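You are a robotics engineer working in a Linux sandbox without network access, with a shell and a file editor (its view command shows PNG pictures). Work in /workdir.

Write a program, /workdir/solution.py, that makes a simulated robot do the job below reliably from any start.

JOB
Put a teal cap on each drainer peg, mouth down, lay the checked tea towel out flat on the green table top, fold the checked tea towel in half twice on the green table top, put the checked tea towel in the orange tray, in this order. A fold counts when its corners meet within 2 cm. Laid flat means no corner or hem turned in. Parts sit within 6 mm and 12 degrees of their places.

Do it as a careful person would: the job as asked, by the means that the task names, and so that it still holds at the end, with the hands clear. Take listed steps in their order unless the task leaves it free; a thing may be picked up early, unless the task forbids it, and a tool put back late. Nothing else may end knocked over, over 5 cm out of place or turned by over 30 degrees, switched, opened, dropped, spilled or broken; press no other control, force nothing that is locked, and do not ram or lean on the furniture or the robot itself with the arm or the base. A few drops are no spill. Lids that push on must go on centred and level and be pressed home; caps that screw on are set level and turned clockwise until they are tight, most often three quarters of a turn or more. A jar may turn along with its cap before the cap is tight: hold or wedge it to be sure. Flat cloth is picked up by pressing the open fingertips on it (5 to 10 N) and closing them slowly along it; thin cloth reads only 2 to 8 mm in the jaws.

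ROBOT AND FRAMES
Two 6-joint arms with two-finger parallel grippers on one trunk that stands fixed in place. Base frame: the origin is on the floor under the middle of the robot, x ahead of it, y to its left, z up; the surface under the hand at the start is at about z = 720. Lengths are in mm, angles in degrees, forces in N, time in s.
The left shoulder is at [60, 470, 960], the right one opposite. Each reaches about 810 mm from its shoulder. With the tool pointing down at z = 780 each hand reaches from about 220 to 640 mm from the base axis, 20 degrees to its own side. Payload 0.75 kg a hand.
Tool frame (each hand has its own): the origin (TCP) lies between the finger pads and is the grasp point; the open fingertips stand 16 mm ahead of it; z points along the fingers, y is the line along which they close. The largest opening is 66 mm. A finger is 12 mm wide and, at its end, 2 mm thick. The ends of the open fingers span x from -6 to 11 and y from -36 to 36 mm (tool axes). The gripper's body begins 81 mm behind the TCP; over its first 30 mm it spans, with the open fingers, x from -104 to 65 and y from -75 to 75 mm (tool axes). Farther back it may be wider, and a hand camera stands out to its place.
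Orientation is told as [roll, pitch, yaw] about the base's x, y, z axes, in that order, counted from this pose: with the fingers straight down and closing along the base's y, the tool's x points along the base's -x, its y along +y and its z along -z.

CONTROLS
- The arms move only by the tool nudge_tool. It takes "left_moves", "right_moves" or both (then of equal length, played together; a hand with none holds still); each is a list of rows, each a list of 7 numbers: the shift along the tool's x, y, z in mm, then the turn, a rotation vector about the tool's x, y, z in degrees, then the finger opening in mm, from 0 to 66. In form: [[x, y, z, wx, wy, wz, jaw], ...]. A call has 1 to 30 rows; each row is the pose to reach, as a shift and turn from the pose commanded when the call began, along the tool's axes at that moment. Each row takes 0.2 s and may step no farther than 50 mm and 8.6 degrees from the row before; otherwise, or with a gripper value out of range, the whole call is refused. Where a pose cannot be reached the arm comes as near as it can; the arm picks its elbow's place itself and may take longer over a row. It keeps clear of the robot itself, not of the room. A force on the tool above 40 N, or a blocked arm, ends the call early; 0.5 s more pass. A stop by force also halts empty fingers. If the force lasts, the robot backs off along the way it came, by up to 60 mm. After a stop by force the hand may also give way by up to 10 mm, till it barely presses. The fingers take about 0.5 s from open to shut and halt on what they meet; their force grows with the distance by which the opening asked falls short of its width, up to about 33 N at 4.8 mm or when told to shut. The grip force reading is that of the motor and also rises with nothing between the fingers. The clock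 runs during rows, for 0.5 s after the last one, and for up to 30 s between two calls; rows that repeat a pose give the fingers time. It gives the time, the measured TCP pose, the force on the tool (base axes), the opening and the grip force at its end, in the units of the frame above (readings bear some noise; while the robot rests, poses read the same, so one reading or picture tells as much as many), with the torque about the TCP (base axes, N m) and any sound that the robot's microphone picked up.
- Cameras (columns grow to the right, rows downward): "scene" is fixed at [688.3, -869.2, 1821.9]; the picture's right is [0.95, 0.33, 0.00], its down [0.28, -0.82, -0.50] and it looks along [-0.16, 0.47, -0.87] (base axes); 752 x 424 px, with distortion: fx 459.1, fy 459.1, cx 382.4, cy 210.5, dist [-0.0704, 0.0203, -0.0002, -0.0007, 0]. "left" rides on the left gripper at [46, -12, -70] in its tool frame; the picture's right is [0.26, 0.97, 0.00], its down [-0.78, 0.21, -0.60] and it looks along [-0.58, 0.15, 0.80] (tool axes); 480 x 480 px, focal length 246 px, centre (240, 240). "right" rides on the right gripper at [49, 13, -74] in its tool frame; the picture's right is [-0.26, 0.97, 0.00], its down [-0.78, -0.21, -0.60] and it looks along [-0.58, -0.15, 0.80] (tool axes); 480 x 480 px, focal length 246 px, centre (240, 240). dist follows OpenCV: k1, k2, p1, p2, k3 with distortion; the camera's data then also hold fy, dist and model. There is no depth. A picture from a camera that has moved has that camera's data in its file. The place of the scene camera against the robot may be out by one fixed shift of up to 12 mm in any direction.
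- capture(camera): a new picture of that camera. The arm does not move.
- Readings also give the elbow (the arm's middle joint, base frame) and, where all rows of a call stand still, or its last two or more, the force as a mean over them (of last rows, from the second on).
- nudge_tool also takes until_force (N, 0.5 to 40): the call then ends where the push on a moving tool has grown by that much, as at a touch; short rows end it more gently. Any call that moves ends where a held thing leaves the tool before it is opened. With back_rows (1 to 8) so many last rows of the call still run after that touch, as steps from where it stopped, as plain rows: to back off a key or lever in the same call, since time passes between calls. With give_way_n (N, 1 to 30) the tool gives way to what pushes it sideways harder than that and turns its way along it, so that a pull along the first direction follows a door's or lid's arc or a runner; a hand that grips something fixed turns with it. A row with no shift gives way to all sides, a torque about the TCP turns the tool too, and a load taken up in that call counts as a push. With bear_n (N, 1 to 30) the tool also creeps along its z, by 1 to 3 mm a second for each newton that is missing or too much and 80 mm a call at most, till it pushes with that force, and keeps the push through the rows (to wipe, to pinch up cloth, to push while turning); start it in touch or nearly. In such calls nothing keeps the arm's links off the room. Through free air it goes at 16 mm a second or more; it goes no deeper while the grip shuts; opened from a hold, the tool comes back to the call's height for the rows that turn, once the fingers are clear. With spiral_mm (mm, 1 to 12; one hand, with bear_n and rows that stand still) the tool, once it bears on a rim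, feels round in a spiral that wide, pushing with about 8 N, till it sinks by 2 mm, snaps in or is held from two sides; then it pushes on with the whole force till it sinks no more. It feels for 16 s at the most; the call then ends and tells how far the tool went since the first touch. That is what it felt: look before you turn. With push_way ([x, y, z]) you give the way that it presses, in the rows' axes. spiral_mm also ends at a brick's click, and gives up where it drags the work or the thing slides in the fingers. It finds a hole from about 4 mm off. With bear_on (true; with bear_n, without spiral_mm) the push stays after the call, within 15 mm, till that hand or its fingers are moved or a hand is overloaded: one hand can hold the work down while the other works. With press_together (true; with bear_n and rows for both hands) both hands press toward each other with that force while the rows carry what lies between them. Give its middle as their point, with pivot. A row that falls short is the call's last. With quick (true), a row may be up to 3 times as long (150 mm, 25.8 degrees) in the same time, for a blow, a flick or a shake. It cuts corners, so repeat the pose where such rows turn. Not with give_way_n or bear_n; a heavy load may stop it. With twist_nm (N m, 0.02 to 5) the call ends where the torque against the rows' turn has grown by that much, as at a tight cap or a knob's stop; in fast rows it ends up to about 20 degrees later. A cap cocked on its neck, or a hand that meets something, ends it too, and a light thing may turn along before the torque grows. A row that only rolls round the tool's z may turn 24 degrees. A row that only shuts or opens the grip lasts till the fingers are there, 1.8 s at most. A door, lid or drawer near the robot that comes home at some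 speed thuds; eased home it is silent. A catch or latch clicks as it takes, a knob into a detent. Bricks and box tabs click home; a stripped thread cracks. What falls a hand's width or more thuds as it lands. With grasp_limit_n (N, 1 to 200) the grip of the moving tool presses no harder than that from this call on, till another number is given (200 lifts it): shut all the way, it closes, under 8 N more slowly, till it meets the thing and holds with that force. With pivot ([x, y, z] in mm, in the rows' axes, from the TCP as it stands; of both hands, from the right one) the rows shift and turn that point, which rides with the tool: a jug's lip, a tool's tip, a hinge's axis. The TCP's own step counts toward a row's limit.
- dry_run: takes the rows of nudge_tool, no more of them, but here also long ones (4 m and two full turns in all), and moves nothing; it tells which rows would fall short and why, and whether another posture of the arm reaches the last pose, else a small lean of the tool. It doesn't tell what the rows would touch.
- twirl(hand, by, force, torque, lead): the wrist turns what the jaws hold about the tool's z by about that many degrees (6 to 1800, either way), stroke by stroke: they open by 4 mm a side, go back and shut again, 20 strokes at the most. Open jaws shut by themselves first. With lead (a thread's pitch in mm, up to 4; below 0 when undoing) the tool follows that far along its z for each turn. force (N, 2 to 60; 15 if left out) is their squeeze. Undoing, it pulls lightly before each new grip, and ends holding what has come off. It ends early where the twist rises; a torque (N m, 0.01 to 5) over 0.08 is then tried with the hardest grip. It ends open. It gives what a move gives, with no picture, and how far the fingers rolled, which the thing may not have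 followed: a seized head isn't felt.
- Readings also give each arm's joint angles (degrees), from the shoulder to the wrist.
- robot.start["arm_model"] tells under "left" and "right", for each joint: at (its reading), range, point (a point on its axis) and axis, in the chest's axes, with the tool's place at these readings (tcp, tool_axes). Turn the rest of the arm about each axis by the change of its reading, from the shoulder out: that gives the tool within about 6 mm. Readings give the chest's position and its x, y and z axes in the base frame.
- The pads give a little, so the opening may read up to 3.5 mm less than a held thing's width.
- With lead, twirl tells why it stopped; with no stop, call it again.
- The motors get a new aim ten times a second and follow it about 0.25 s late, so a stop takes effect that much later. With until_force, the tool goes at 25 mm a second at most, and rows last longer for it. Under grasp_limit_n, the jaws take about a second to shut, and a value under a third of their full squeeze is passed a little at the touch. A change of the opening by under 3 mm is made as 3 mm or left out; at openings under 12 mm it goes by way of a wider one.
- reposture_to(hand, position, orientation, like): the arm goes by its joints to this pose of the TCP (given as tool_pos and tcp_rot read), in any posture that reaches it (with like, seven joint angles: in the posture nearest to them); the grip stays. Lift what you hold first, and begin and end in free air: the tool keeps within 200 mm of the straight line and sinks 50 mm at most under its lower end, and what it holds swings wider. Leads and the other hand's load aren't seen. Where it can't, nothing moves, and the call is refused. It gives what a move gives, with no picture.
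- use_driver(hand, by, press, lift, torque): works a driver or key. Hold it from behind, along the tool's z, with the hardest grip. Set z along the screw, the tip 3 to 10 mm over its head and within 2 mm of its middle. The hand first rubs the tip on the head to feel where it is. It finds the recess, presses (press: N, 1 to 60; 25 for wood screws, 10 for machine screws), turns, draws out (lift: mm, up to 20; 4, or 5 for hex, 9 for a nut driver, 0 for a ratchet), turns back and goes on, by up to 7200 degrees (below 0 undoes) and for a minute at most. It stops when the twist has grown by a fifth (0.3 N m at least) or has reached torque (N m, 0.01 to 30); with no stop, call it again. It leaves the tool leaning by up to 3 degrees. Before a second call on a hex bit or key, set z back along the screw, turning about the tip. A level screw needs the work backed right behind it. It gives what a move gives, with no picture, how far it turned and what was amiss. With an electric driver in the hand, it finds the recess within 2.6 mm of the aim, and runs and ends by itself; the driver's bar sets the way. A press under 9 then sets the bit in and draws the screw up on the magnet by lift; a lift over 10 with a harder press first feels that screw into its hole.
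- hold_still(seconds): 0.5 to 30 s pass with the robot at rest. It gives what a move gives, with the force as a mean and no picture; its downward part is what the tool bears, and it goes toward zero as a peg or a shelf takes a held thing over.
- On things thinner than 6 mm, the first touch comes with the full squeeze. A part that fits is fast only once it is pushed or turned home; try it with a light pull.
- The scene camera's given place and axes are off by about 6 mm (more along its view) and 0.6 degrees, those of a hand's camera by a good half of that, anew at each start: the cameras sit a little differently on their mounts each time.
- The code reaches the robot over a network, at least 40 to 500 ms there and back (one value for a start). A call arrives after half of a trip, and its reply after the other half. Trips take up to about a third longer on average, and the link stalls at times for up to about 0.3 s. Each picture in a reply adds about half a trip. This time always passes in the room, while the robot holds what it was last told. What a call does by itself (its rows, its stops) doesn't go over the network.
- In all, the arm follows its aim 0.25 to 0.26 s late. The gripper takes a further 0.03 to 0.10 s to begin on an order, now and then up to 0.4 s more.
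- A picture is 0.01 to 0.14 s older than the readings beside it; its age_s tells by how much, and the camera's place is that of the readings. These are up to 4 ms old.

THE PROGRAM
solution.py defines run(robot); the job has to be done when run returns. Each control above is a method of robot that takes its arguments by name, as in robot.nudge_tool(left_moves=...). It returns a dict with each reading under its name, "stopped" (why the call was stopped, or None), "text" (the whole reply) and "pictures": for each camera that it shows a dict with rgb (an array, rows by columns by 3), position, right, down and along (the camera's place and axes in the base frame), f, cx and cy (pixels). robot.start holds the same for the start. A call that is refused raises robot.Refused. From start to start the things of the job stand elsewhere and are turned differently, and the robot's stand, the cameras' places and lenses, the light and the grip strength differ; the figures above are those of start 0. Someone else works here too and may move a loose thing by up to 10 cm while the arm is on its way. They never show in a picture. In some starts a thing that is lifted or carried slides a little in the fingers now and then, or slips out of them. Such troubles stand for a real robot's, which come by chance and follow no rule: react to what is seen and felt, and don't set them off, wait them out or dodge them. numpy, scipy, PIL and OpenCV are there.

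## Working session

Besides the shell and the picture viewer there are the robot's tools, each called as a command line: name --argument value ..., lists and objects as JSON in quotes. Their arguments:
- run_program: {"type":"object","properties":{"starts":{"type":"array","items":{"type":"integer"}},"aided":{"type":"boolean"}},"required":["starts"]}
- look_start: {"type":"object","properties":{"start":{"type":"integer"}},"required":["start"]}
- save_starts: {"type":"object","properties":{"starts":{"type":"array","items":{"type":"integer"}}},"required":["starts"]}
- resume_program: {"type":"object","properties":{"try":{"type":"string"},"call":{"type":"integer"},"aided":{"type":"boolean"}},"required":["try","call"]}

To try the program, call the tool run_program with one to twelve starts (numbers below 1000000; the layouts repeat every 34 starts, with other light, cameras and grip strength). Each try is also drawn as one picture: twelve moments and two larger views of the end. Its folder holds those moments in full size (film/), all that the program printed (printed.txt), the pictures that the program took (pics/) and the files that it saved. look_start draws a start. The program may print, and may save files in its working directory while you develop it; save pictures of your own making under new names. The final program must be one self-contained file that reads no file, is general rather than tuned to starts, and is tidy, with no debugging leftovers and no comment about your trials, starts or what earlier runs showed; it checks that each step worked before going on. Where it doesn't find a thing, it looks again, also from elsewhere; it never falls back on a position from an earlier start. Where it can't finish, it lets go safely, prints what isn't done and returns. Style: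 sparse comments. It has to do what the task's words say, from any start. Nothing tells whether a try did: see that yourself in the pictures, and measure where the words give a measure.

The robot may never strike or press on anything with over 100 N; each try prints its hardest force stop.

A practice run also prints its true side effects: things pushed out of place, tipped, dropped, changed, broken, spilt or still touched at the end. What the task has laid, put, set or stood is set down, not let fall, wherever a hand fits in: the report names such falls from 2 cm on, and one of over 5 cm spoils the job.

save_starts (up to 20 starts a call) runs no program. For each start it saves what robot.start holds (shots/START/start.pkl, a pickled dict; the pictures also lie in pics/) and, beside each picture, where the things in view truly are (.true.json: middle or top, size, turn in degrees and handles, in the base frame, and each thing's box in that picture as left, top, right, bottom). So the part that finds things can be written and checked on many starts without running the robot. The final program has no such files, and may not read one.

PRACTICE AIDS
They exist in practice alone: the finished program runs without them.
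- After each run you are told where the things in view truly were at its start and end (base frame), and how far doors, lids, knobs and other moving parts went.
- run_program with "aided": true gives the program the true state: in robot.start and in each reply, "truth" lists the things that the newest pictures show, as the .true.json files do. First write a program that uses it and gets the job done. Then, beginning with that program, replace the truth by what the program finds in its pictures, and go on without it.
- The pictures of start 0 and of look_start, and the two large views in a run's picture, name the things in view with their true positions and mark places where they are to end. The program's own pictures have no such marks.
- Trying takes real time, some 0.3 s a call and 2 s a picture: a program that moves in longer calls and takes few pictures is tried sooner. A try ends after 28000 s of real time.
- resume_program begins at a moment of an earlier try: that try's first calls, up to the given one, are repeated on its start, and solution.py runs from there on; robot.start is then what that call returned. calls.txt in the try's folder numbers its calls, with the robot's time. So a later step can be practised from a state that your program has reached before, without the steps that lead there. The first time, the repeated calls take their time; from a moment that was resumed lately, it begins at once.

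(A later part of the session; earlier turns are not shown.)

```bash
cd /workdir && cat dev/core.py
```

```text
"""Caps onto the drainer pegs, then the tea towel: laid flat, folded twice, put in the tray."""
import itertools

import cv2
import numpy as np
from scipy.ndimage import binary_fill_holes, distance_transform_edt, map_coordinates
from scipy.optimize import least_squares, minimize
from scipy.spatial.transform import Rotation

SIDES = ('left', 'right')
UP = np.array([0., 0., 1.])
TABLE_Z = 720.
TABLE_SIZE = (580., 1180.)
BOARD_Z = 728.
BOARD_SIZE = (170., 300.)
TRAY_Z, TRAY_RIM = 724., 750.
TRAY_SIZE = (300., 230.)
TIP = np.array([3.7, 0., 16.])
DEADBAND = np.array([.27, .35, .42, .15, .1, .25])
STIFFNESS = np.array([60., 265., 227., 15., 37., 15.])


class Trouble(Exception):
    pass


# ---------------------------------------------------------------- geometry

def norm(v):
    return np.linalg.norm(v, axis=-1)


def unit(v):
    v = np.asarray(v, float)
    return v / np.maximum(norm(v), 1e-9)[..., None]


def heading(deg):
    return np.array([np.cos(np.radians(deg)), np.sin(np.radians(deg))])


def bearing(v):
    return np.degrees(np.arctan2(v[1], v[0]))


def wrap(deg, period=360):
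    return (deg + period / 2) % period - period / 2


def across(v):
    return np.stack([-v[..., 1], v[..., 0]], -1)


def at_height(xy, z):
    xy = np.asarray(xy, float)[..., :2]
    return np.concatenate([xy, np.broadcast_to(z, xy.shape[:-1])[..., None]], -1)


def turn(rotvec):
    return cv2.Rodrigues(np.radians(np.asarray(rotvec, float)))[0]


def rotvec(R):
    return Rotation.from_matrix(R).as_rotvec(degrees=True)


def frame(p=(0, 0, 0), R=np.eye(3)):
    T = np.eye(4)
    T[:3, :3], T[:3, 3] = R, p
    return T


def nudged(x):
    return frame(x[:3], turn(x[3:6]))


def apply(T, points):
    return np.asarray(points, float) @ T[:3, :3].T + T[:3, 3]


def shifted(T, by):
    return frame(T[:3, 3] + by, T[:3, :3])


def pose(p, yaw=0., lean=0., roll=0.):
    """Fingertip pose: the camera faces along yaw, and the fingers lean that way from the vertical."""
    return frame(p, turn([0, 0, yaw]) @ turn([0, -lean, 0]) @ turn([roll, 0, 0]) @ np.diag([-1., 1., -1.]))


def blend(A, B, t):
    R = turn(t * rotvec(B[:3, :3] @ A[:3, :3].T)) @ A[:3, :3]
    return frame(A[:3, 3] + t * (B[:3, 3] - A[:3, 3]), R)


def rectangle(place, size):
    u = heading(place[2])
    signs = np.array([[-1, -1], [1, -1], [1, 1], [-1, 1]])
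    return np.array(place[:2]) + (signs * size / 2) @ np.array([u, across(u)])


def depth_inside(points, corners):
    """How far points lie within a convex, counter-clockwise polygon (below 0: outside)."""
    inward = across(unit(np.roll(corners, -1, 0) - corners))
    return ((np.asarray(points)[..., None, :2] - corners) * inward).sum(-1).min(-1)


def sample(image, uv, outside=0.):
    return map_coordinates(image, [uv[..., 1], uv[..., 0]], order=1, cval=outside)


def disc(radius):
    return cv2.getStructuringElement(cv2.MORPH_ELLIPSE, (2 * radius + 1,) * 2)


def morph(mask, op, radius):
    return cv2.morphologyEx(mask.astype(np.uint8), op, disc(radius)) > 0


def blobs(mask, least):
    count, labels, stats, _ = cv2.connectedComponentsWithStats(mask.astype(np.uint8), connectivity=4)
    order = sorted(range(1, count), key=lambda i: -stats[i, 4])
    return [labels == i for i in order if stats[i, 4] >= least]


def pixels(mask):
    return np.argwhere(mask)[:, ::-1].astype(float)


# ---------------------------------------------------------------- arms

class Arm:
    """Joint model of one arm, with the offsets that lie between its readings and the truth."""
    JOINTS = [0, 1, 3, 4, 5, 6]

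    def __init__(self, side, start):
        model = start['arm_model'][side]
        chest = np.array(start['chest position'])
        self.side = side
        self.rest = np.array(model['at'])[self.JOINTS]
        self.limits = np.array(model['range'])[self.JOINTS]
        self.axes = unit(np.array(model['axis'])[self.JOINTS])
        self.points = np.array(model['point'])[self.JOINTS] + chest
        self.tool = frame(model['tcp'] + chest, Rotation.from_matrix(np.array(model['tool_axes']).T).as_matrix())
        self.shoulder = self.points[1]
        self.error = np.zeros(15)
        self.mount_error = np.zeros(6)
        self.mount = None
        self.jaw = 66.
        self.q = self.rest
        self.read(start)
        self.aim = self.q.copy()
        self.goal = self.tip()

    def chain(self, q):
        T, axes, points = np.eye(4), [], []
        for axis, point, angle in zip(self.axes, self.points, q - self.rest):
            axes.append(T[:3, :3] @ axis)
            points.append(apply(T, point))
            R = turn(axis * angle)
            T = T @ frame(point - R @ point, R)
        return T @ self.tool, np.array(axes), np.array(points)

    def true_tool(self, q, error=None):
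        error = self.error if error is None else error
        offsets = error[:6].copy()
        if error[12:].any():
            T, _, points = self.chain(q)
            outward = unit((points[4] - self.shoulder)[:2])
            offsets[[1, 2, 4]] += error[12:] * ((T[:2, 3] - points[[1, 2, 4], :2]) @ outward) / 300
        R = turn(error[9:12])
        return frame(self.shoulder - R @ self.shoulder + error[6:9], R) @ self.chain(q + offsets)[0]

    def tip(self, q=None):
        return self.true_tool(self.q if q is None else q) @ frame(TIP)

    def bulk(self):
        """Convex lumps that together cover the arm."""
        tool, points = self.true_tool(self.q), self.chain(self.q)[2]
        spine = np.r_[points[[1, 2, 4]], [apply(tool, [0, 0, -130])]]
        cube = np.array(list(itertools.product((-1, 1), repeat=3)))
        lumps = [bead + 42 * cube for a, b in zip(spine, spine[1:]) for bead in np.linspace(a, b, 5)]
        lumps.append(apply(tool, cube * [90, 78, 45] + [-20, 0, -120]))
        return lumps + [apply(tool, finger_points(FINGER_HULL, sign, self.width)) for sign in (-1, 1)]

    def solve(self, goal, q, as_read=False):
        """Joint readings, found from q on, that bring the fingertips to the goal; None if there are none."""
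        for _ in range(40):
            tool, axes, points = self.chain(q if as_read else q + self.error[:6])
            T = tool if as_read else self.tip(q)
            miss = np.r_[goal[:3, 3] - T[:3, 3], 200 * np.radians(rotvec(goal[:3, :3] @ T[:3, :3].T))]
            if norm(miss) < .05:
                inside = (q > self.limits[:, 0] + 2) & (q < self.limits[:, 1] - 2)
                return q if as_read or (inside.all() and q[2] > 10) else None
            J = np.r_[np.cross(axes, T[:3, 3] - points).T, 200 * axes.T]
            step = np.degrees(np.linalg.solve(J.T @ J + 4 * np.eye(6), J.T @ miss))
            q = q + step * min(1, 20 / np.abs(step).max())
        return None

    def overreach(self, T):
        """By how much the wrist lies too far out for the arm's length or the shoulder's stop."""
        wrist = T[:3, 3] - 216 * T[:3, 2] - self.shoulder
        return max(norm(wrist) - 572, np.hypot(max(norm(wrist[:2]) - 300, 0), min(wrist[2] - 57, 0)) - 288)

    def eased(self, T, axis=None):
        """Swings the hand about its fingertips, about the axis if one is given, as far as the reach asks."""
        if axis is None:
            axis = np.cross(unit(at_height(T[:3, 3] - self.shoulder, 0)), UP)
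        for angle, sign in itertools.product(range(42), (1, -1)):
            swung = frame(T[:3, 3], turn(axis * sign * angle) @ T[:3, :3])
            if self.overreach(swung) < 0:
                return swung
        raise Trouble('the %s hand cannot reach %s' % (self.side, T[:3, 3].round()))

    def read(self, reply):
        name = self.side + '_'
        angles = np.array(reply[name + 'joint angles'])[self.JOINTS]
        T = self.chain(angles)[0]
        T[:3, 3] = reply[name + 'tool_pos']
        fine = self.solve(T, angles, as_read=True)
        self.q = angles if fine is None or np.abs(fine - angles).max() > .3 else fine
        self.width = reply[name + 'width']
        self.force = np.array(reply.get(name + 'mean force', reply[name + 'ft_force']))

    def joint_path(self, poses):
        q, path = self.q, []
        for T in poses:
            q = self.solve(T, q)
            if q is None:
                raise Trouble('the %s hand cannot reach %s' % (self.side, T[:3, 3].round()))
            path.append(q)

    def aims(self, path):
        """Commands that lead each joint by what its friction holds it back."""
        lead, last, aims = np.clip(self.aim - self.q, -DEADBAND, DEADBAND), self.q, []
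        for q in path:
            moving = np.abs(q - last) > DEADBAND / 3
            lead = np.where(moving, np.sign(q - last) * DEADBAND, lead)
            last = np.where(moving, q, last)
            aims.append(q + lead)
        return aims

    def strain(self, q, force):
        """By how much the commands must lead the joints for the fingertips to push with that force."""
        tool, axes, points = self.chain(q)
        return np.degrees(np.cross(axes, apply(tool, TIP) - points) @ force / 1000 / STIFFNESS)

    def rows(self, aims, jaws):
        back = np.linalg.inv(self.chain(self.aim)[0])
        steps = [back @ self.chain(q)[0] for q in aims]
        return [[*map(float, T[:3, 3]), *map(float, rotvec(T[:3, :3])), float(jaw)] for T, jaw in zip(steps, jaws)]


class Hands:
    """Moves one or both hands; poses are those of the point between the fingertips."""

    def __init__(self, robot):
        self.robot = robot
        self.arms = {side: Arm(side, robot.start) for side in SIDES}

    def __getitem__(self, side):
        return self.arms[side]

    def send(self, aims, jaws=None, free=True, **options):
        jaws = {s: (jaws or {}).get(s, [self[s].jaw] * len(aims[s])) for s in aims}
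        reply = self.robot.nudge_tool(**{s + '_moves': self[s].rows(aims[s], jaws[s]) for s in aims}, **options)
        for side, arm in self.arms.items():
            before = arm.q
            arm.read(reply)
            if side in aims:
                arm.jaw = jaws[side][-1]
                arm.aim = arm.q.copy() if reply['stopped'] else aims[side][-1]
                if free:
                    lead = np.clip(arm.aim - arm.q, -2 * DEADBAND, 2 * DEADBAND)
                    arm.aim = arm.q + np.where(np.abs(arm.q - before) > .2, (lead + np.sign(lead) * DEADBAND) / 2, lead)
        return reply

    def follow(self, paths, step=30., jaws=None, settle=0.):
        """Runs the hands together through their lists of poses, easing in and out."""
        keys = {s: [self[s].tip()] + list(path) for s, path in paths.items()}
        legs = [max(max(norm(k[i + 1][:3, 3] - k[i][:3, 3]) / step,
                        norm(rotvec(k[i + 1][:3, :3] @ k[i][:3, :3].T)) / 6, 1e-3) for k in keys.values())
                for i in range(len(next(iter(keys.values()))) - 1)]
        marks = np.r_[0, np.cumsum(legs)]
        speeds = np.ones(int(np.ceil(marks[-1])) + 1)
        speeds[[0, -1]] = .5
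        places = np.interp(np.cumsum(speeds) / speeds.sum() * marks[-1], marks, np.arange(len(marks)))
        aims = {}
        for side, k in keys.items():
            poses = [blend(k[min(int(t), len(legs) - 1)], k[min(int(t) + 1, len(legs))], t - min(int(t), len(legs) - 1))
                     for t in places]
            aims[side] = self[side].aims(self[side].joint_path(poses))
        ease = int(max(norm(self[s].tip(a[0])[:3, 3] - self[s].tip(self[s].aim)[:3, 3]) for s, a in aims.items()) / 36)
        aims = {s: [*np.linspace(self[s].aim, a[0], ease + 2)[1:-1], *a] for s, a in aims.items()}
        for i in range(0, len(places) + ease, 30):
            part = {s: a[i:i + 30] for s, a in aims.items()}
            reply = self.send(part, {s: [w] * len(part[s]) for s, w in (jaws or {}).items()})
            astray = max(norm(self[s].tip()[:3, 3] - self[s].tip(part[s][-1])[:3, 3]) for s in part)
            if reply['stopped'] or astray > 45:
                raise Trouble('a move was cut short: %s' % reply['stopped'])
        for side in keys:
            self[side].goal = keys[side][-1]
        if settle:
            self.settle(list(keys), settle)

    def move(self, side, goal, step=30., jaw=None, settle=0.):
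        self.follow({side: [goal]}, step, None if jaw is None else {side: jaw}, settle)

    def settle(self, sides, within):
        for _ in range(5):
            aims = {}
            for arm in map(self.arms.get, sides):
                off = (arm.goal[:3, 3] - arm.tip()[:3, 3]) * [1, 1, .5]
                if norm(off) > within:
                    miss = arm.joint_path([shifted(arm.tip(), off)])[0] - arm.q
                    lead = np.sign(miss) * np.maximum(np.sign(miss) * (arm.aim - arm.q), .6 * DEADBAND)
                    aims[arm.side] = [np.where(np.abs(miss) > .07, arm.q + miss + lead, arm.aim)] * 2
            if not aims:
                return
            self.send(aims)

    def press(self, goals, force):
        """Lowers the fingertips onto the goals and leaves them pressing down there."""
        aims = {}
        for side, goal in goals.items():
            arm = self[side]
            way = [blend(arm.tip(), goal, t) for t in (.3, .6, .85, 1)]
            aims[side] = arm.aims(arm.joint_path(way))
            aims[side] += [aims[side][-1] + t * arm.strain(aims[side][-1], -force * UP) for t in (.4, .8, 1, 1)]
            arm.goal = goal
        return self.send(aims, free=False)

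    def drag(self, paths, forces, jaws=None):
        """Runs the hands through one pose a row, each pressing down with its force."""
        aims = {s: [q + self[s].strain(q, -forces[s] * UP) for q in self[s].aims(self[s].joint_path(path + path[-1:]))]
                for s, path in paths.items()}
        for i in range(0, len(next(iter(aims.values()))), 30):
            widths = {s: [*w, w[-1]][i:i + 30] for s, w in (jaws or {}).items()}
            if self.send({s: a[i:i + 30] for s, a in aims.items()}, widths, free=False)['stopped']:
                break

    def rise(self, sides, by):
        self.follow({s: [shifted(self[s].tip(), by * UP)] for s in sides}, 15)

    def park(self, *sides):
        self.follow({s: [pose([330, 420 if s == 'left' else -420, 900])] for s in sides}, 40, {s: 66 for s in sides})

    def set_jaws(self, widths, rows=1, free=True, **options):
        aims = {s: [self[s].aim] * (rows + 1) for s in widths}
        jaws = {s: [*np.linspace(self[s].jaw, w, rows + 1)[1:], w] for s, w in widths.items()}
        return self.send(aims, jaws, free, **options)


# ---------------------------------------------------------------- pictures

def finger_points(local, sign, width):
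    return (np.array(local, float) + [0, width / 2, 0]) * [1, sign, 1]


def finger_outline(width):
    """Points on the edges of the fingers that the hand's camera sees against the room, and their directions."""
    edges = [([8.3, 3, 16], [17.1, 19, -25], np.linspace(.08, .6, 12)),
             ([-1, 0, 16], [8.3, 0, 16], np.linspace(.2, .8, 6)),
             ([-20.5, 5, -40], [-1, 0, 16], np.linspace(.1, .95, 16))]
< truncated lines 365-426 >
        return at_height(flat, 1.) @ self.T[:3, :3].T

    def ground(self, uv, z=TABLE_Z):
        rays = self.rays(uv)
        return (self.T[:3, 3] + rays * ((z - self.T[2, 3]) / np.minimum(rays[..., 2:], -1e-3)))[..., :2]

    def sees(self, points):
        ahead = (np.asarray(points) - self.T[:3, 3]) @ self.T[:3, 2] > 10
        return ahead & (sample(self.hidden.astype(np.float32), self.project(points), 1.) < .01)

    def normals(self, points, ways, T=None):
        uv = self.project(points, T)
        return uv, across(unit(self.project(points + ways, T) - uv))

    def mask_fingers(self):
        T = self.arm.mount @ nudged(self.arm.mount_error)
        mask = np.zeros(self.hidden.shape, np.uint8)
        for sign in (-1, 1):
            uv = self.project(finger_points(FINGER_HULL, sign, self.width), T)
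            cv2.fillConvexPoly(mask, cv2.convexHull(np.clip(uv, -9000, 9000).astype(np.int32)), 1)
        mask[int(.86 * len(mask)):] = 1
        self.hidden = morph(mask, cv2.MORPH_DILATE, 2)

    def mask_arm(self, arm):
        mask = np.zeros(self.hidden.shape, np.uint8)
        for lump in arm.bulk():
            ahead = (lump - self.T[:3, 3]) @ self.T[:3, 2] > 15
            if ahead.sum() > 2:
                uv = np.clip(self.project(lump[ahead]), -9000, 9000)
                cv2.fillConvexPoly(mask, cv2.convexHull(uv.astype(np.int32)), 1)
        self.hidden = self.hidden | morph(mask, cv2.MORPH_DILATE, 2)


class Plan:
    """A level grid onto which pictures are projected."""

    def __init__(self, corners, margin, step):
        self.low, self.step = np.min(corners, 0)[:2] - margin, step
        axes = map(np.arange, self.low, np.max(corners, 0)[:2] + margin, (step, step))
        self.points = np.stack(np.meshgrid(*axes), -1)

    def of(self, view, image, z):
        points = at_height(self.points, z)
        uv = view.project(points).astype(np.float32)
        return cv2.remap(image.astype(np.float32), uv, None, cv2.INTER_LINEAR), view.sees(points)

    def at(self, image, xy):
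        return sample(image, (xy - self.low) / self.step)

    def vote(self, views, verdict, z):
        """The verdict (1, -1, or 0 for none) on each point, led by the view that shows it sharpest."""
        votes = 0.
        for view in views:
            value, seen = self.of(view, verdict(view), z)
            rays = at_height(self.points, z) - view.T[:3, 3]
            votes = votes + seen * value * (view.f[0] * rays[..., 2] / norm(rays) ** 2) ** 6
        return np.sign(votes) * (np.abs(votes) > 1e-6)

    def fit(self, verdicts, size):
        """Centre and angle of the rectangle of that size whose verdicts add up to most."""
        verdicts = verdicts.astype(np.float32)
        middle, steps = np.median(self.points[verdicts > 0], 0), np.arange(-420, 420, 3.)

        def best_at(angle):
            u = heading(angle)
            grid = middle + steps[None, :, None] * u + steps[:, None, None] * across(u)
            sums = cv2.boxFilter(self.at(verdicts, grid), -1, tuple(int(s / 6) * 2 + 1 for s in size), normalize=False)
            return sums.max(), *grid.reshape(-1, 2)[sums.argmax()], angle

        rough = max(map(best_at, range(-90, 90, 4)))[3]
        return np.array(max(map(best_at, rough + np.arange(-3, 3.1, .5)))[1:])


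def steepest(image, uv, normals, reach):
    """Where the image rises most along each normal, and by how much."""
    steps = np.arange(-reach - .75, reach + .76, .25)
    values = sample(image, uv[:, None] + steps[:, None] * normals[:, None], np.nan)
    rise = np.nan_to_num(values[:, 6:] - values[:, :-6], nan=-1e3)
    best = rise.argmax(1)
    inner = (best > 0) & (best < rise.shape[1] - 1) & np.isfinite(values).all(1)
    return uv + steps[best + 3][:, None] * normals, np.where(inner, rise.max(1), 0.)


# ---------------------------------------------------------------- calibration

class Rig:
    """Finds the table, the draining board and the true poses of arms and cameras from the edges they show."""
    ARM_SPREAD = [.7, .7, .7, 3, 2, 3, 4, 4, 4, .4, .4, .4, .3, .3, .3]
    MOUNT_SPREAD = [5, 5, 5, .35, .35, .35]
    SCENE_SPREAD = [10, 10, 14, .6, .6, .6, 1.]

    def __init__(self, robot, hands):
        self.robot, self.hands = robot, hands
        self.table, self.board, self.tray = np.zeros((3, 3))
        self.scene_error = np.zeros(7)
        self.views, self.finger_edges = [], {}

    def look(self, name):
        picture = self.robot.capture(camera=name)['pictures'][name]
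        arm = self.hands.arms.get(name)
        view = View(name, picture, arm)
        if arm:
            view.mount = np.linalg.inv(arm.chain(view.q)[0]) @ view.given
            if arm.mount is None:
                arm.mount = view.mount
        self.place(view)
        for other in self.hands.arms.values():
            if other is not arm and self.finger_edges:
                view.mask_arm(other)
        return view

    def place(self, view):
        view.T, view.f = self.camera(view, self.packed())
        if view.arm:
            view.mask_fingers()

    def packed(self):
        arms = [np.r_[self.hands[s].error, self.hands[s].mount_error] for s in SIDES]
        return np.r_[arms[0], arms[1], self.scene_error, self.table, self.board]

    def unpack(self, x):
        for side, part in zip(SIDES, (x[:21], x[21:42])):
            self.hands[side].error, self.hands[side].mount_error = part[:15], part[15:]
        self.scene_error, self.table, self.board = x[42:49], x[49:52], x[52:55]

    def camera(self, view, x):
        if not view.arm:
            return view.given @ nudged(x[42:48]), view.given_f * (1 + x[48] / 100)
        part = x[21 * SIDES.index(view.name):]
        return view.arm.true_tool(view.q, part[:15]) @ view.mount @ nudged(part[15:21]), view.given_f

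    @staticmethod
    def lines(x):
        """Ends of the table's and the board's edges; seen from above, the green lies on their left."""
        table = at_height(rectangle(x[49:52], TABLE_SIZE), TABLE_Z)
        board = at_height(rectangle(x[52:55], BOARD_SIZE)[::-1], BOARD_Z)
        return np.r_[table, board], np.r_[np.roll(table, -1, 0), np.roll(board, -1, 0)]

    def outline(self):
        return rectangle(self.table, TABLE_SIZE)

    def guess_table(self, view):
        felt = blobs(morph(view.green, cv2.MORPH_OPEN, 2), 400)
        if not felt:
            return False
        low, high = np.percentile(view.ground(pixels(np.any(felt, 0))), [.1, 99.9], axis=0)
        self.table = np.array([high[0] - TABLE_SIZE[0] / 2, (low[1] + high[1]) / 2, 0.])
        return abs(high[1] - low[1] - TABLE_SIZE[1]) < 90

    def guess_board(self, view):
        wood = pixels((view.wood | view.teal) & ~view.hidden)
        wood = wood[depth_inside(view.ground(wood), self.outline()) > 20].astype(int)
        mask = np.zeros(view.wood.shape, bool)
        mask[wood[:, 1], wood[:, 0]] = True
        for blob in blobs(morph(mask, cv2.MORPH_OPEN, 3), 800):
            centre, size, angle = cv2.minAreaRect(view.ground(pixels(blob), BOARD_Z).astype(np.float32))
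            if np.abs(np.sort(size) - BOARD_SIZE).max() < 45:
                self.board = np.r_[centre, wrap(angle + (0 if size[0] < size[1] else 90), 180)]
                return True
        return False

    def survey(self):
        hands = self.hands
        table = board = False
        for right in ([330, -400, 1020], [300, -560, 1000], [420, -250, 1020], [230, -330, 1050]):
            hands.follow({'left': [pose([330, 260, 980], 0, -15)], 'right': [pose(right, 0, -20)]}, 40)
            scene, above = self.look('scene'), self.look('right')
            table = table or self.guess_table(scene)
            board = table and (self.guess_board(scene) or self.guess_board(above))
            if board:
                break
        else:
            raise Trouble('the table and the draining board are not in sight')
        self.views = [scene, above, self.look('left')]
        t, b = at_height(self.table, TABLE_Z), at_height(self.board, TABLE_Z)
        for left, right in ((pose(t + [-150, 400, 150], 50), pose(b + [20, -20, 150], 60)),
                            (pose(t + [-20, 300, 120], -35, 25), pose(b + [-30, 0, 90], 0)),
                            (pose(t + [-160, 220, 140], -75, 5), pose(b + [30, 0, 150], -60)),
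                            (pose(t + [-110, 400, 170], -150, -10), pose(b + [50, 230, 130], 55, 25)),
                            (pose(t + [-140, 440, 110], -20, 0), pose(b + [130, 120, 180], 150, -10))):
            hands.follow({'left': [left], 'right': [right]}, 40)
            self.views += [self.look(side) for side in SIDES]
        self.calibrate()
        self.locate_tray(self.views)

    def locate_tray(self, views):
        plan = Plan(self.outline(), 0, 2.)
        orange = plan.vote(views, lambda view: view.orange * 1. - view.green, TRAY_RIM)
        orange[depth_inside(plan.points, self.outline()) < 20] = 0
        if (orange > 0).sum() * plan.step ** 2 < .3 * np.prod(TRAY_SIZE):
            raise Trouble('the tray is not in sight')
        self.tray = plan.fit(orange, TRAY_SIZE)

    def fit_fingers(self, side):
        views = [v for v in self.views if v.name == side]
        arm, view = self.hands[side], views[0]
        light = np.sqrt(np.mean([np.minimum(v.bright, 140) for v in views], 0))
        points, ways = finger_outline(view.width)
        _, normals = view.normals(points, ways, arm.mount)
        shifts = np.array(list(itertools.product(np.arange(-15, 15.1, 1.5), repeat=3)))
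        uv = view.project(points - (shifts @ arm.mount[:3, :3].T)[:, None], arm.mount)
        score = np.clip(sample(light, uv + 2.5 * normals) - sample(light, uv - 2.5 * normals), -2, 2).mean(1)
        arm.mount_error = np.r_[shifts[score.argmax()], 0, 0, 0]
        uv, normals = view.normals(points, ways, arm.mount @ nudged(arm.mount_error))
        self.finger_edges[side] = view, points, steepest(light ** 2, uv, normals, 4)[0], normals

    def match_roughly(self, view, gate):
        """Pairs the wooden rims of the green with the nearest edge of the model that faces the same way."""
        soft = cv2.GaussianBlur(view.green.astype(np.float32), (0, 0), 2)
        uv = pixels(view.green & ~morph(view.green, cv2.MORPH_ERODE, 1) & ~view.hidden)[::3]
        outward = -unit(np.stack([sample(cv2.Sobel(soft, -1, *d), uv) for d in ((1, 0), (0, 1))], -1))
        wood, green = view.wood.astype(np.float32), view.green.astype(np.float32)
        keep = np.max([sample(wood, uv + d * outward) for d in (2, 3, 5)], 0) > .5
        keep &= sample(green, uv - 5 * outward) > .5
        uv, outward = uv[keep], outward[keep]
        line, share, points, ways = self.edge_samples(view, 4)
        if not len(uv) or not len(line):
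            return line[:0], share[:0], uv[:0], uv[:0]
        model, normals = view.normals(points, ways)
        gaps = norm(uv[:, None] - model) + 1e4 * (outward @ normals.T < .9)
        nearest, keep = gaps.argmin(1), gaps.min(1) < gate
        nearest = nearest[keep]
        return line[nearest], share[nearest], uv[keep], normals[nearest]

    def edge_samples(self, view, spacing):
        starts, ends = self.lines(self.packed())
        counts = (norm(ends - starts) / spacing).astype(int)
        line = np.repeat(np.arange(8), counts)
        share = np.concatenate([np.linspace(.01, .99, n) for n in counts])
        points = starts[line] + share[:, None] * (ends - starts)[line]
        keep = (points - view.T[:3, 3]) @ view.T[:3, 2] > 30
        keep &= np.abs(view.project(points) - view.centre).max(1) < 1.3 * view.centre.max()
        return line[keep], share[keep], points[keep], unit(ends - starts)[line[keep]]

    def match_finely(self, view, reach):
        line, share, points, ways = self.edge_samples(view, 3)
        uv, normals = view.normals(points, ways)
        apart = np.diff(np.floor(np.cumsum(np.r_[0, norm(np.diff(uv, axis=0))]) / 6), prepend=-1) > 0
        found, rise = steepest(view.smooth[..., 0], uv, normals, reach)
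        wood, green = view.wood.astype(np.float32), view.green.astype(np.float32)
        keep = apart & (rise > 4) & view.sees(points)
        keep &= np.max([sample(wood, found + d * normals) for d in (1.5, 2.5)], 0) > .5
        keep &= np.max([sample(green, found - d * normals) for d in (4, 8, 12)], 0) > .5
        return line[keep], share[keep], found[keep], normals[keep]

    def edge_misses(self, view, match, x):
        line, share, uv, normals = match
        starts, ends = self.lines(x)
        points = starts[line] + share[:, None] * (ends - starts)[line]
        return ((view.project(points, *self.camera(view, x)) - uv) * normals).sum(1)

    def adjust(self, matches, tolerance, rounds=2):
        spread = np.r_[(self.ARM_SPREAD + self.MOUNT_SPREAD) * 2, self.SCENE_SPREAD, 1e4, 1e4, 1., 1e4, 1e4, 1e3]
        x = self.packed()

        def finger_misses(side, x):
            view, points, uv, normals = self.finger_edges[side]
            T = view.arm.mount @ nudged(x[21 * SIDES.index(side) + 15:])
            return 2 * ((view.project(points, T) - uv) * normals).sum(1)

        terms = [(lambda x, v=v, m=m: self.edge_misses(v, m, x), v.name, tolerance, .4 / max(tolerance, 1))
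                 for v, m in zip(self.views, matches) if len(m[0])]
        terms += [(lambda x, s=s: finger_misses(s, x), s, 2., 1.) for s in self.finger_edges]
        columns = {'left': range(21), 'right': range(21, 42), 'scene': range(42, 49)}
        for _ in range(rounds):
            H, g = np.diag(spread ** -2.), x / spread ** 2
            for misses, name, scale, weight in terms:
                r = misses(x)
                J = np.zeros((len(r), len(x)))
                for i in [*columns[name], *range(49, 55)]:
                    J[:, i] = (misses(x + .01 * np.eye(len(x))[i]) - r) / .01
                w = weight ** 2 / (1 + (r / scale) ** 2)
                H, g = H + J.T @ (w[:, None] * J), g + J.T @ (w * r)
            x = x - np.linalg.solve(H, g)
        self.unpack(x)
        for view in self.views:
            self.place(view)

    def calibrate(self):
        """Fits everything to the views gathered so far; gives the usual miss of their edges in pixels."""
        for side in SIDES:
            if side not in self.finger_edges and any(v.name == side for v in self.views):
                self.fit_fingers(side)
        for view in self.views:
            self.place(view)
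        for gate in (55, 40, 25, 12):
            self.adjust([self.match_roughly(v, gate) for v in self.views], gate / 4)
        for reach in (5, 3):
            matches = [self.match_finely(v, reach) for v in self.views]
            self.adjust(matches, 1.)
        for arm in self.hands.arms.values():
            arm.goal = arm.tip()
        return [np.median(np.abs(self.edge_misses(v, m, self.packed()))) if len(m[0]) > 10 else np.inf
                for v, m in zip(self.views, matches)]
```

```bash
cd /workdir && sed -n 360,430p dev/core.py; cat dev/caps.py
```

```text
def finger_outline(width):
    """Points on the edges of the fingers that the hand's camera sees against the room, and their directions."""
    edges = [([8.3, 3, 16], [17.1, 19, -25], np.linspace(.08, .6, 12)),
             ([-1, 0, 16], [8.3, 0, 16], np.linspace(.2, .8, 6)),
             ([-20.5, 5, -40], [-1, 0, 16], np.linspace(.1, .95, 16))]
    points, ways = [], []
    for sign, (a, b, shares) in itertools.product((-1, 1), edges):
        a, b = finger_points([a, b], sign, width)
        points += [a + t * (b - a) for t in shares]
        ways += [-sign * unit(b - a)] * len(shares)
    return np.array(points), np.array(ways)


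FINGER_HULL = [[-2, -1, 17], [9.3, -1, 17], [9.3, 4, 17], [19, 20, -25], [24, 32, -48], [22, 45, -52],
               [-29, 5, -60], [-29, 50, -60], [-25, 0, -75]]


class View:
    """One picture, with its camera's pose and its colours sorted."""

    def __init__(self, name, picture, arm=None):
        self.name, self.arm = name, arm
        self.rgb = picture['rgb']
        axes = np.c_[picture['right'], picture['down'], picture['along']]
        self.given = frame(picture['position'], Rotation.from_matrix(axes).as_matrix())
        self.T = self.given
        self.given_f = self.f = np.array([picture['f'], picture.get('fy', picture['f'])], float)
        self.centre = np.array([picture['cx'], picture['cy']]) - .5
        self.dist = np.array(picture.get('dist', np.zeros(5)), float)
        self.hidden = np.zeros(self.rgb.shape[:2], bool)
        if arm:
            self.q, self.width = arm.q.copy(), arm.width
        self.smooth = cv2.GaussianBlur(self.rgb.astype(np.float32), (0, 0), 1.)
        self.sort_colours()

    def sort_colours(self):
        r, g, b = np.moveaxis(np.log(self.smooth + 4), -1, 0)
        self.verdant, self.cool = 2 * g - r - b, b - r
        self.bright = self.smooth.max(2)
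        felt = (self.verdant > .5) & (np.abs(self.cool - .15) < .4) & (self.bright > 30)
        self.felt_bright = 80.
        if felt.sum() > 4000:
            self.cool = self.cool - np.median(self.cool[felt]) + .17
            self.felt_bright = np.median(self.bright[felt])
        self.green = (self.verdant > .4) & (np.abs(self.cool - .13) < .33) & (self.bright > 15)
        self.teal = (self.verdant > .55) & (self.cool > .5) & (self.bright > 25)
        self.orange = (self.cool < -1.) & (self.verdant < .5) & (self.bright > 40)
        self.wood = (self.cool < -.3) & (self.cool > -1.05) & (np.abs(self.verdant - .2) < .25) & (self.bright > 40)
        self.pale = (self.cool > -.45) & (np.abs(self.verdant) < .27) & (self.bright > .5 * self.felt_bright)
        self.blue = (self.cool > .22) & (self.verdant < .25) & (self.bright > .6 * self.felt_bright)

    def project(self, points, T=None, f=None):
        T = self.T if T is None else T
        local = (np.asarray(points, float) - T[:3, 3]) @ T[:3, :3]
        flat = local[..., :2] / np.maximum(local[..., 2:], 1.)
        if self.dist.any():
            k1, k2, p1, p2, k3 = self.dist
            x, y = flat[..., 0], flat[..., 1]
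            r2 = np.minimum(x * x + y * y, 2.)
            tangential = np.stack([2 * p1 * x * y + p2 * (r2 + 2 * x * x), p1 * (r2 + 2 * y * y) + 2 * p2 * x * y], -1)
            flat = flat * (1 + r2 * (k1 + r2 * (k2 + r2 * k3)))[..., None] + tangential
        return flat * (self.f if f is None else f) + self.centre

    def rays(self, uv):
        flat = (np.asarray(uv, float) - self.centre) / self.f
        if self.dist.any():
            flat = cv2.undistortPoints(flat.reshape(-1, 1, 2), np.eye(3), self.dist).reshape(flat.shape)
        return at_height(flat, 1.) @ self.T[:3, :3].T

    def ground(self, uv, z=TABLE_Z):
        rays = self.rays(uv)


# ---------------------------------------------------------------- caps

CAP_RADIUS, CAP_HEIGHT = 14., 13.
PEG_TOP, PEG_RADIUS, PEG_PITCH = 764., 9., 50.
SEAT_Z = PEG_TOP + 1.2 - CAP_HEIGHT / 2
DRAINER_SIZE, DRAINER_Z = (260., 60.), 740.
RIMS = np.array([[*13.5 * heading(a), z] for a in range(0, 360, 10) for z in (-6., 6.2)])
LEVEL, IN_HAND, ANYHOW = [20, 20, .01, .01, .01], [5, 1, .7, .01, .01], [20, 20, 20, 60, 60]


def cap_edges(view, T, reach):
    """Points on the outline of a cap at T that the view can see, and the teal edges near them."""
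    ends = RIMS[cv2.convexHull(view.project(apply(T, RIMS)).astype(np.float32), returnPoints=False)[:, 0]]
    sides = np.roll(ends, -1, 0) - ends
    counts = np.maximum(norm(sides) // 2.3, 1).astype(int)
    points = np.concatenate([a + np.outer(np.arange(.5, n) / n, side) for a, side, n in zip(ends, sides, counts)])
    uv, inward = view.normals(apply(T, points), unit(np.repeat(sides, counts, 0)) @ T[:3, :3].T)
    scale = view.f[0] / norm(T[:3, 3] - view.T[:3, 3])
    found, rise = steepest(view.cool, uv, inward, np.ceil(reach * scale))
    seen = view.sees(apply(T, points))
    return points[seen], found[seen], inward[seen] / scale, rise[seen] > .15


def fit_cap(views, T, spread):
    """The pose near T that fits a cap's outline in the views, and the share of the outline that they confirm."""
    guess, x = T, np.zeros(5)

    def posed(x):
        return guess @ nudged([*x * spread, 0])

    def misses(x):
        return np.concatenate([((view.project(apply(posed(x), points)) - found) * inward).sum(1)
                               for view, (points, found, inward, _) in zip(views, edges)])

    for reach in (6, 4, 2.5, 2):
        edges = [cap_edges(view, posed(x), reach) for view in views]
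        clear = np.concatenate([e[3] for e in edges])
        if clear.sum() < 10:
            return guess, 0.
        for _ in range(3):
            r = misses(x)
            J = np.transpose([(misses(x + 1e-3 * d) - r) / 1e-3 for d in np.eye(5)])
            w = clear / (1 + (3 * r / reach) ** 2)
            x = x - np.linalg.solve(J.T @ (w[:, None] * J) + np.eye(5), J.T @ (w * r) + x)
    return posed(x), np.mean(clear / (1 + misses(x) ** 4))


def hollowness(view, T):
    """How much darker than its border the middle of the cap's upper face looks."""
    def shade(radius):
        ring = apply(T, at_height(radius * heading(np.arange(0, 360, 15)).T, CAP_HEIGHT / 2))
        return sample(view.smooth[..., 1], view.project(ring))
    return 1 - np.percentile(shade(6), 30) / max(np.percentile(shade(12.5), 60), 1)


def teal_spots(view):
    return [pixels(blob).mean(0) for blob in blobs(morph(morph(view.teal, cv2.MORPH_CLOSE, 3), cv2.MORPH_OPEN, 1), 25)]


def peg_likeness(views, plan):
    """High where the views agree on a light disc, or a cap, at the height of the pegs' tops."""
    offsets = np.stack(np.meshgrid(*[np.arange(-12, 12.1, plan.step)] * 2), -1)
    ring = np.exp(-(norm(offsets) - PEG_RADIUS) ** 2 / 1.5)
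    ring /= ring.sum()
    total, weight = 0., .3
    for view in views:
        shade, seen = plan.of(view, np.log(view.smooth.sum(2) + 10), PEG_TOP)
        slope = np.stack(np.gradient(shade, plan.step)[::-1], -1) / .03
        slope *= (seen / np.maximum(norm(slope), 1))[..., None]
        total = total - sum(cv2.filter2D(slope[..., k], -1, ring * unit(offsets)[..., k]) for k in (0, 1))
        weight = weight + cv2.filter2D(seen.astype(np.float32), -1, ring)
    return total / weight


def peg_row(place):
    return place[..., None, :2] + PEG_PITCH * np.arange(-2, 3)[:, None] * heading(place[..., 2]).T[..., None, :]


def find_pegs(views, area):
    plan = Plan(area, 30, 1.)
    likeness = peg_likeness(views, plan)
    peaks = (likeness == cv2.dilate(likeness, disc(6))) & (likeness > .2)
    places = np.array([[*p, a] for p in plan.points[peaks] for a in np.arange(0, 180, .5)]).reshape(-1, 3)
    if not len(places):
        return None, 0.
    best = places[plan.at(likeness, peg_row(places)).sum(1).argmax()]
    best = minimize(lambda x: -plan.at(likeness, peg_row(best + x)).sum(), np.zeros(3), method='Powell').x + best
    return peg_row(best), plan.at(likeness, peg_row(best))


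class Caps:
    LOOKOUTS = [([40, 40, 185], 15, -15), ([110, 0, 150], 15, -15), ([-30, 0, 170], 15, -15), ([40, -130, 190], 15, -10),
                ([30, 200, 220], 15, -15), ([220, 0, 230], 15, -5)]

    def __init__(self, hands, rig):
        self.hands, self.rig, self.arm = hands, rig, hands['right']
        self.pegs = None

    def locate_pegs(self):
        views = [v for v in self.rig.views if v.name == 'right']
        for offset, yaw, lean in self.LOOKOUTS:
            self.pegs, likeness = find_pegs(views, rectangle(self.rig.board, BOARD_SIZE))
            if np.min(likeness) > .25:
                return
            views.append(self.look_from(offset, yaw, lean))
        raise Trouble('the pegs are not in sight')

    def follow_pegs(self, view, free):
        """Shifts the row to where this view shows its free pegs; False if it does not show them."""
        plan = Plan(self.pegs, 25, .5)
        likeness = peg_likeness([view], plan)
        pegs = self.pegs[free]
        pegs = pegs[view.sees(at_height(pegs, PEG_TOP))]
        shifts = np.array(list(itertools.product(np.arange(-4, 4.1, .25), repeat=2)))
        score = plan.at(likeness, pegs + shifts[:, None]).sum(1) / max(len(pegs), 1)
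        if score.max() > .2:
            self.pegs = self.pegs + .7 * shifts[score.argmax()]
        return score.max() > .2

    def look_from(self, offset, yaw, lean):
        self.hands.move('right', pose(at_height(self.rig.board, TABLE_Z) + offset, yaw, lean), 40, 66)
        return self.rig.look('right')

    def floor(self, xy):
        drainer = np.r_[self.pegs[2], bearing(self.pegs[4] - self.pegs[0])]
        for place, size, z in ((drainer, DRAINER_SIZE, DRAINER_Z), (self.rig.board, BOARD_SIZE, BOARD_Z),
                               (self.rig.tray, TRAY_SIZE, TRAY_Z)):
            if depth_inside(xy, rectangle(place, size)) > 0:
                return z
        return TABLE_Z

    def covered(self, view):
        """The pegs whose tops are teal in this view."""
        tops = at_height(self.pegs[:, None] + 5 * heading(np.arange(0, 360, 30)).T, PEG_TOP + 1)
        teal = sample(view.teal.astype(np.float32), view.project(tops)) * view.sees(tops)
        return set(np.flatnonzero(teal.mean(1) > .6).tolist())

    def loose_in(self, view):
        """The middles of the caps that lie mouth down off the pegs."""
        loose = []
        for spot in teal_spots(view):
            if norm(self.pegs - view.ground(spot, PEG_TOP)).min() > CAP_RADIUS:
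                z = self.floor(view.ground(spot, BOARD_Z + CAP_HEIGHT)) + CAP_HEIGHT / 2
                T, share = fit_cap([view], frame(at_height(view.ground(spot, z + 5), z)), LEVEL)
                if share > .55 and hollowness(view, T) < .2:
                    loose.append(T[:3, 3])
        return loose

    def take_stock(self):
        capped, loose = set(), []
        for lookout in self.LOOKOUTS:
            view = self.look_from(*lookout)
            capped |= self.covered(view)
            loose += [c for c in self.loose_in(view) if all(norm(c - known) > 15 for known in loose)]
            if len(capped) + len(loose) >= len(self.pegs):
                break
        return [i for i in range(len(self.pegs)) if i not in capped], loose

    def roomy_yaw(self, cap, others):
        """The way to close on a cap that keeps the open fingers farthest from everything else."""
        def room(yaw):
            fingers = cap[:2] + np.outer([-24, 24], heading(yaw + 90))
            clear = [norm(fingers - p[:2]).min() - CAP_RADIUS for p in [*others, *self.pegs] if norm(p[:2] - cap[:2]) > 15]
            step = max(self.floor(p + d) for p in fingers for d in rectangle(np.zeros(3), (12, 12))) > cap[2] - 5.5
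            return min(*clear, 15) - 20 * step - abs(yaw) / 30
        return max(range(-90, 91, 10), key=room)

    def pick(self, cap, others):
        for _ in range(3):
            yaw = self.roomy_yaw(cap, others)
            self.hands.move('right', pose(cap + 52 * UP, yaw), 30, 46)
            others = self.loose_in(self.rig.look('right'))
            if not others:
                return False
            before, cap = cap, min(others, key=lambda c: norm(c - cap))
            if norm(cap - before) < 8:
                break
        else:
            return False
        self.hands.move('right', pose(cap + 13 * UP, yaw), 15, settle=1.2)
        seen = self.loose_in(self.rig.look('right'))
        if any(norm(c - cap) < 4 for c in seen):
            self.hands.move('right', pose(cap - 3 * UP, yaw), 8, settle=1.2)
            self.hands.set_jaws({'right': 0}, grasp_limit_n=15)
            if self.holding():
                return True
        self.let_go()
        return False

    def holding(self):
        return 21 < self.arm.width < 31

    def let_go(self):
        self.hands.set_jaws({'right': 42}, 3)
        self.hands.rise(['right'], 45)

    def held(self, view):
        """The pose of the cap in the hand, in the fingertips' frame."""
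        usual = frame([0, 0, -3], np.diag([-1., 1., -1.]))
        T, share = fit_cap([view], self.arm.tip() @ usual, IN_HAND)
        return np.linalg.inv(self.arm.tip()) @ T if share > .45 else usual

    def lower_onto(self, seat):
        """Lowers the cap toward its seat; False if its rim stands on the peg."""
        self.hands.move('right', shifted(seat, 16 * UP), 8, settle=1.2)
        for height in (5, 2):
            self.hands.move('right', shifted(seat, height * UP), 3)
            above = self.arm.tip()[2, 3] - seat[2, 3]
            if above < 7.5:
                self.hands.move('right', shifted(self.arm.tip(), -above * UP), 4)
                return True
        return False

    def put(self, peg, free):
        """Seats the held cap on the peg, or else sets it down where it was."""
        picked = self.arm.tip()
        for _ in range(4):
            lifted = self.arm.tip()
            lifted[2, 3] = PEG_TOP + 16
            self.hands.follow({'right': [lifted, pose([*self.pegs[peg] + [20, 0], PEG_TOP + 16])]}, 20)
            view = self.rig.look('right')
            if not self.holding():
                break
            self.follow_pegs(view, free)
            if self.lower_onto(frame([*self.pegs[peg], SEAT_Z]) @ np.linalg.inv(self.held(view))):
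                break
        else:
            self.hands.follow({'right': [shifted(self.arm.tip(), 12 * UP), shifted(picked, 52 * UP), picked]}, 12)
        self.let_go()

    def run(self):
        self.hands.park('left')
        self.locate_pegs()
        for _ in range(12):
            free, loose = self.take_stock()
            if not free:
                return
            if not loose:
                raise Trouble('no loose cap is in sight')
            cap = min(loose, key=lambda c: norm(c[:2] - self.pegs[free[0]]))
            if self.pick(cap, loose):
                self.put(free[0], free)
        raise Trouble('the caps do not stay on the pegs')
```

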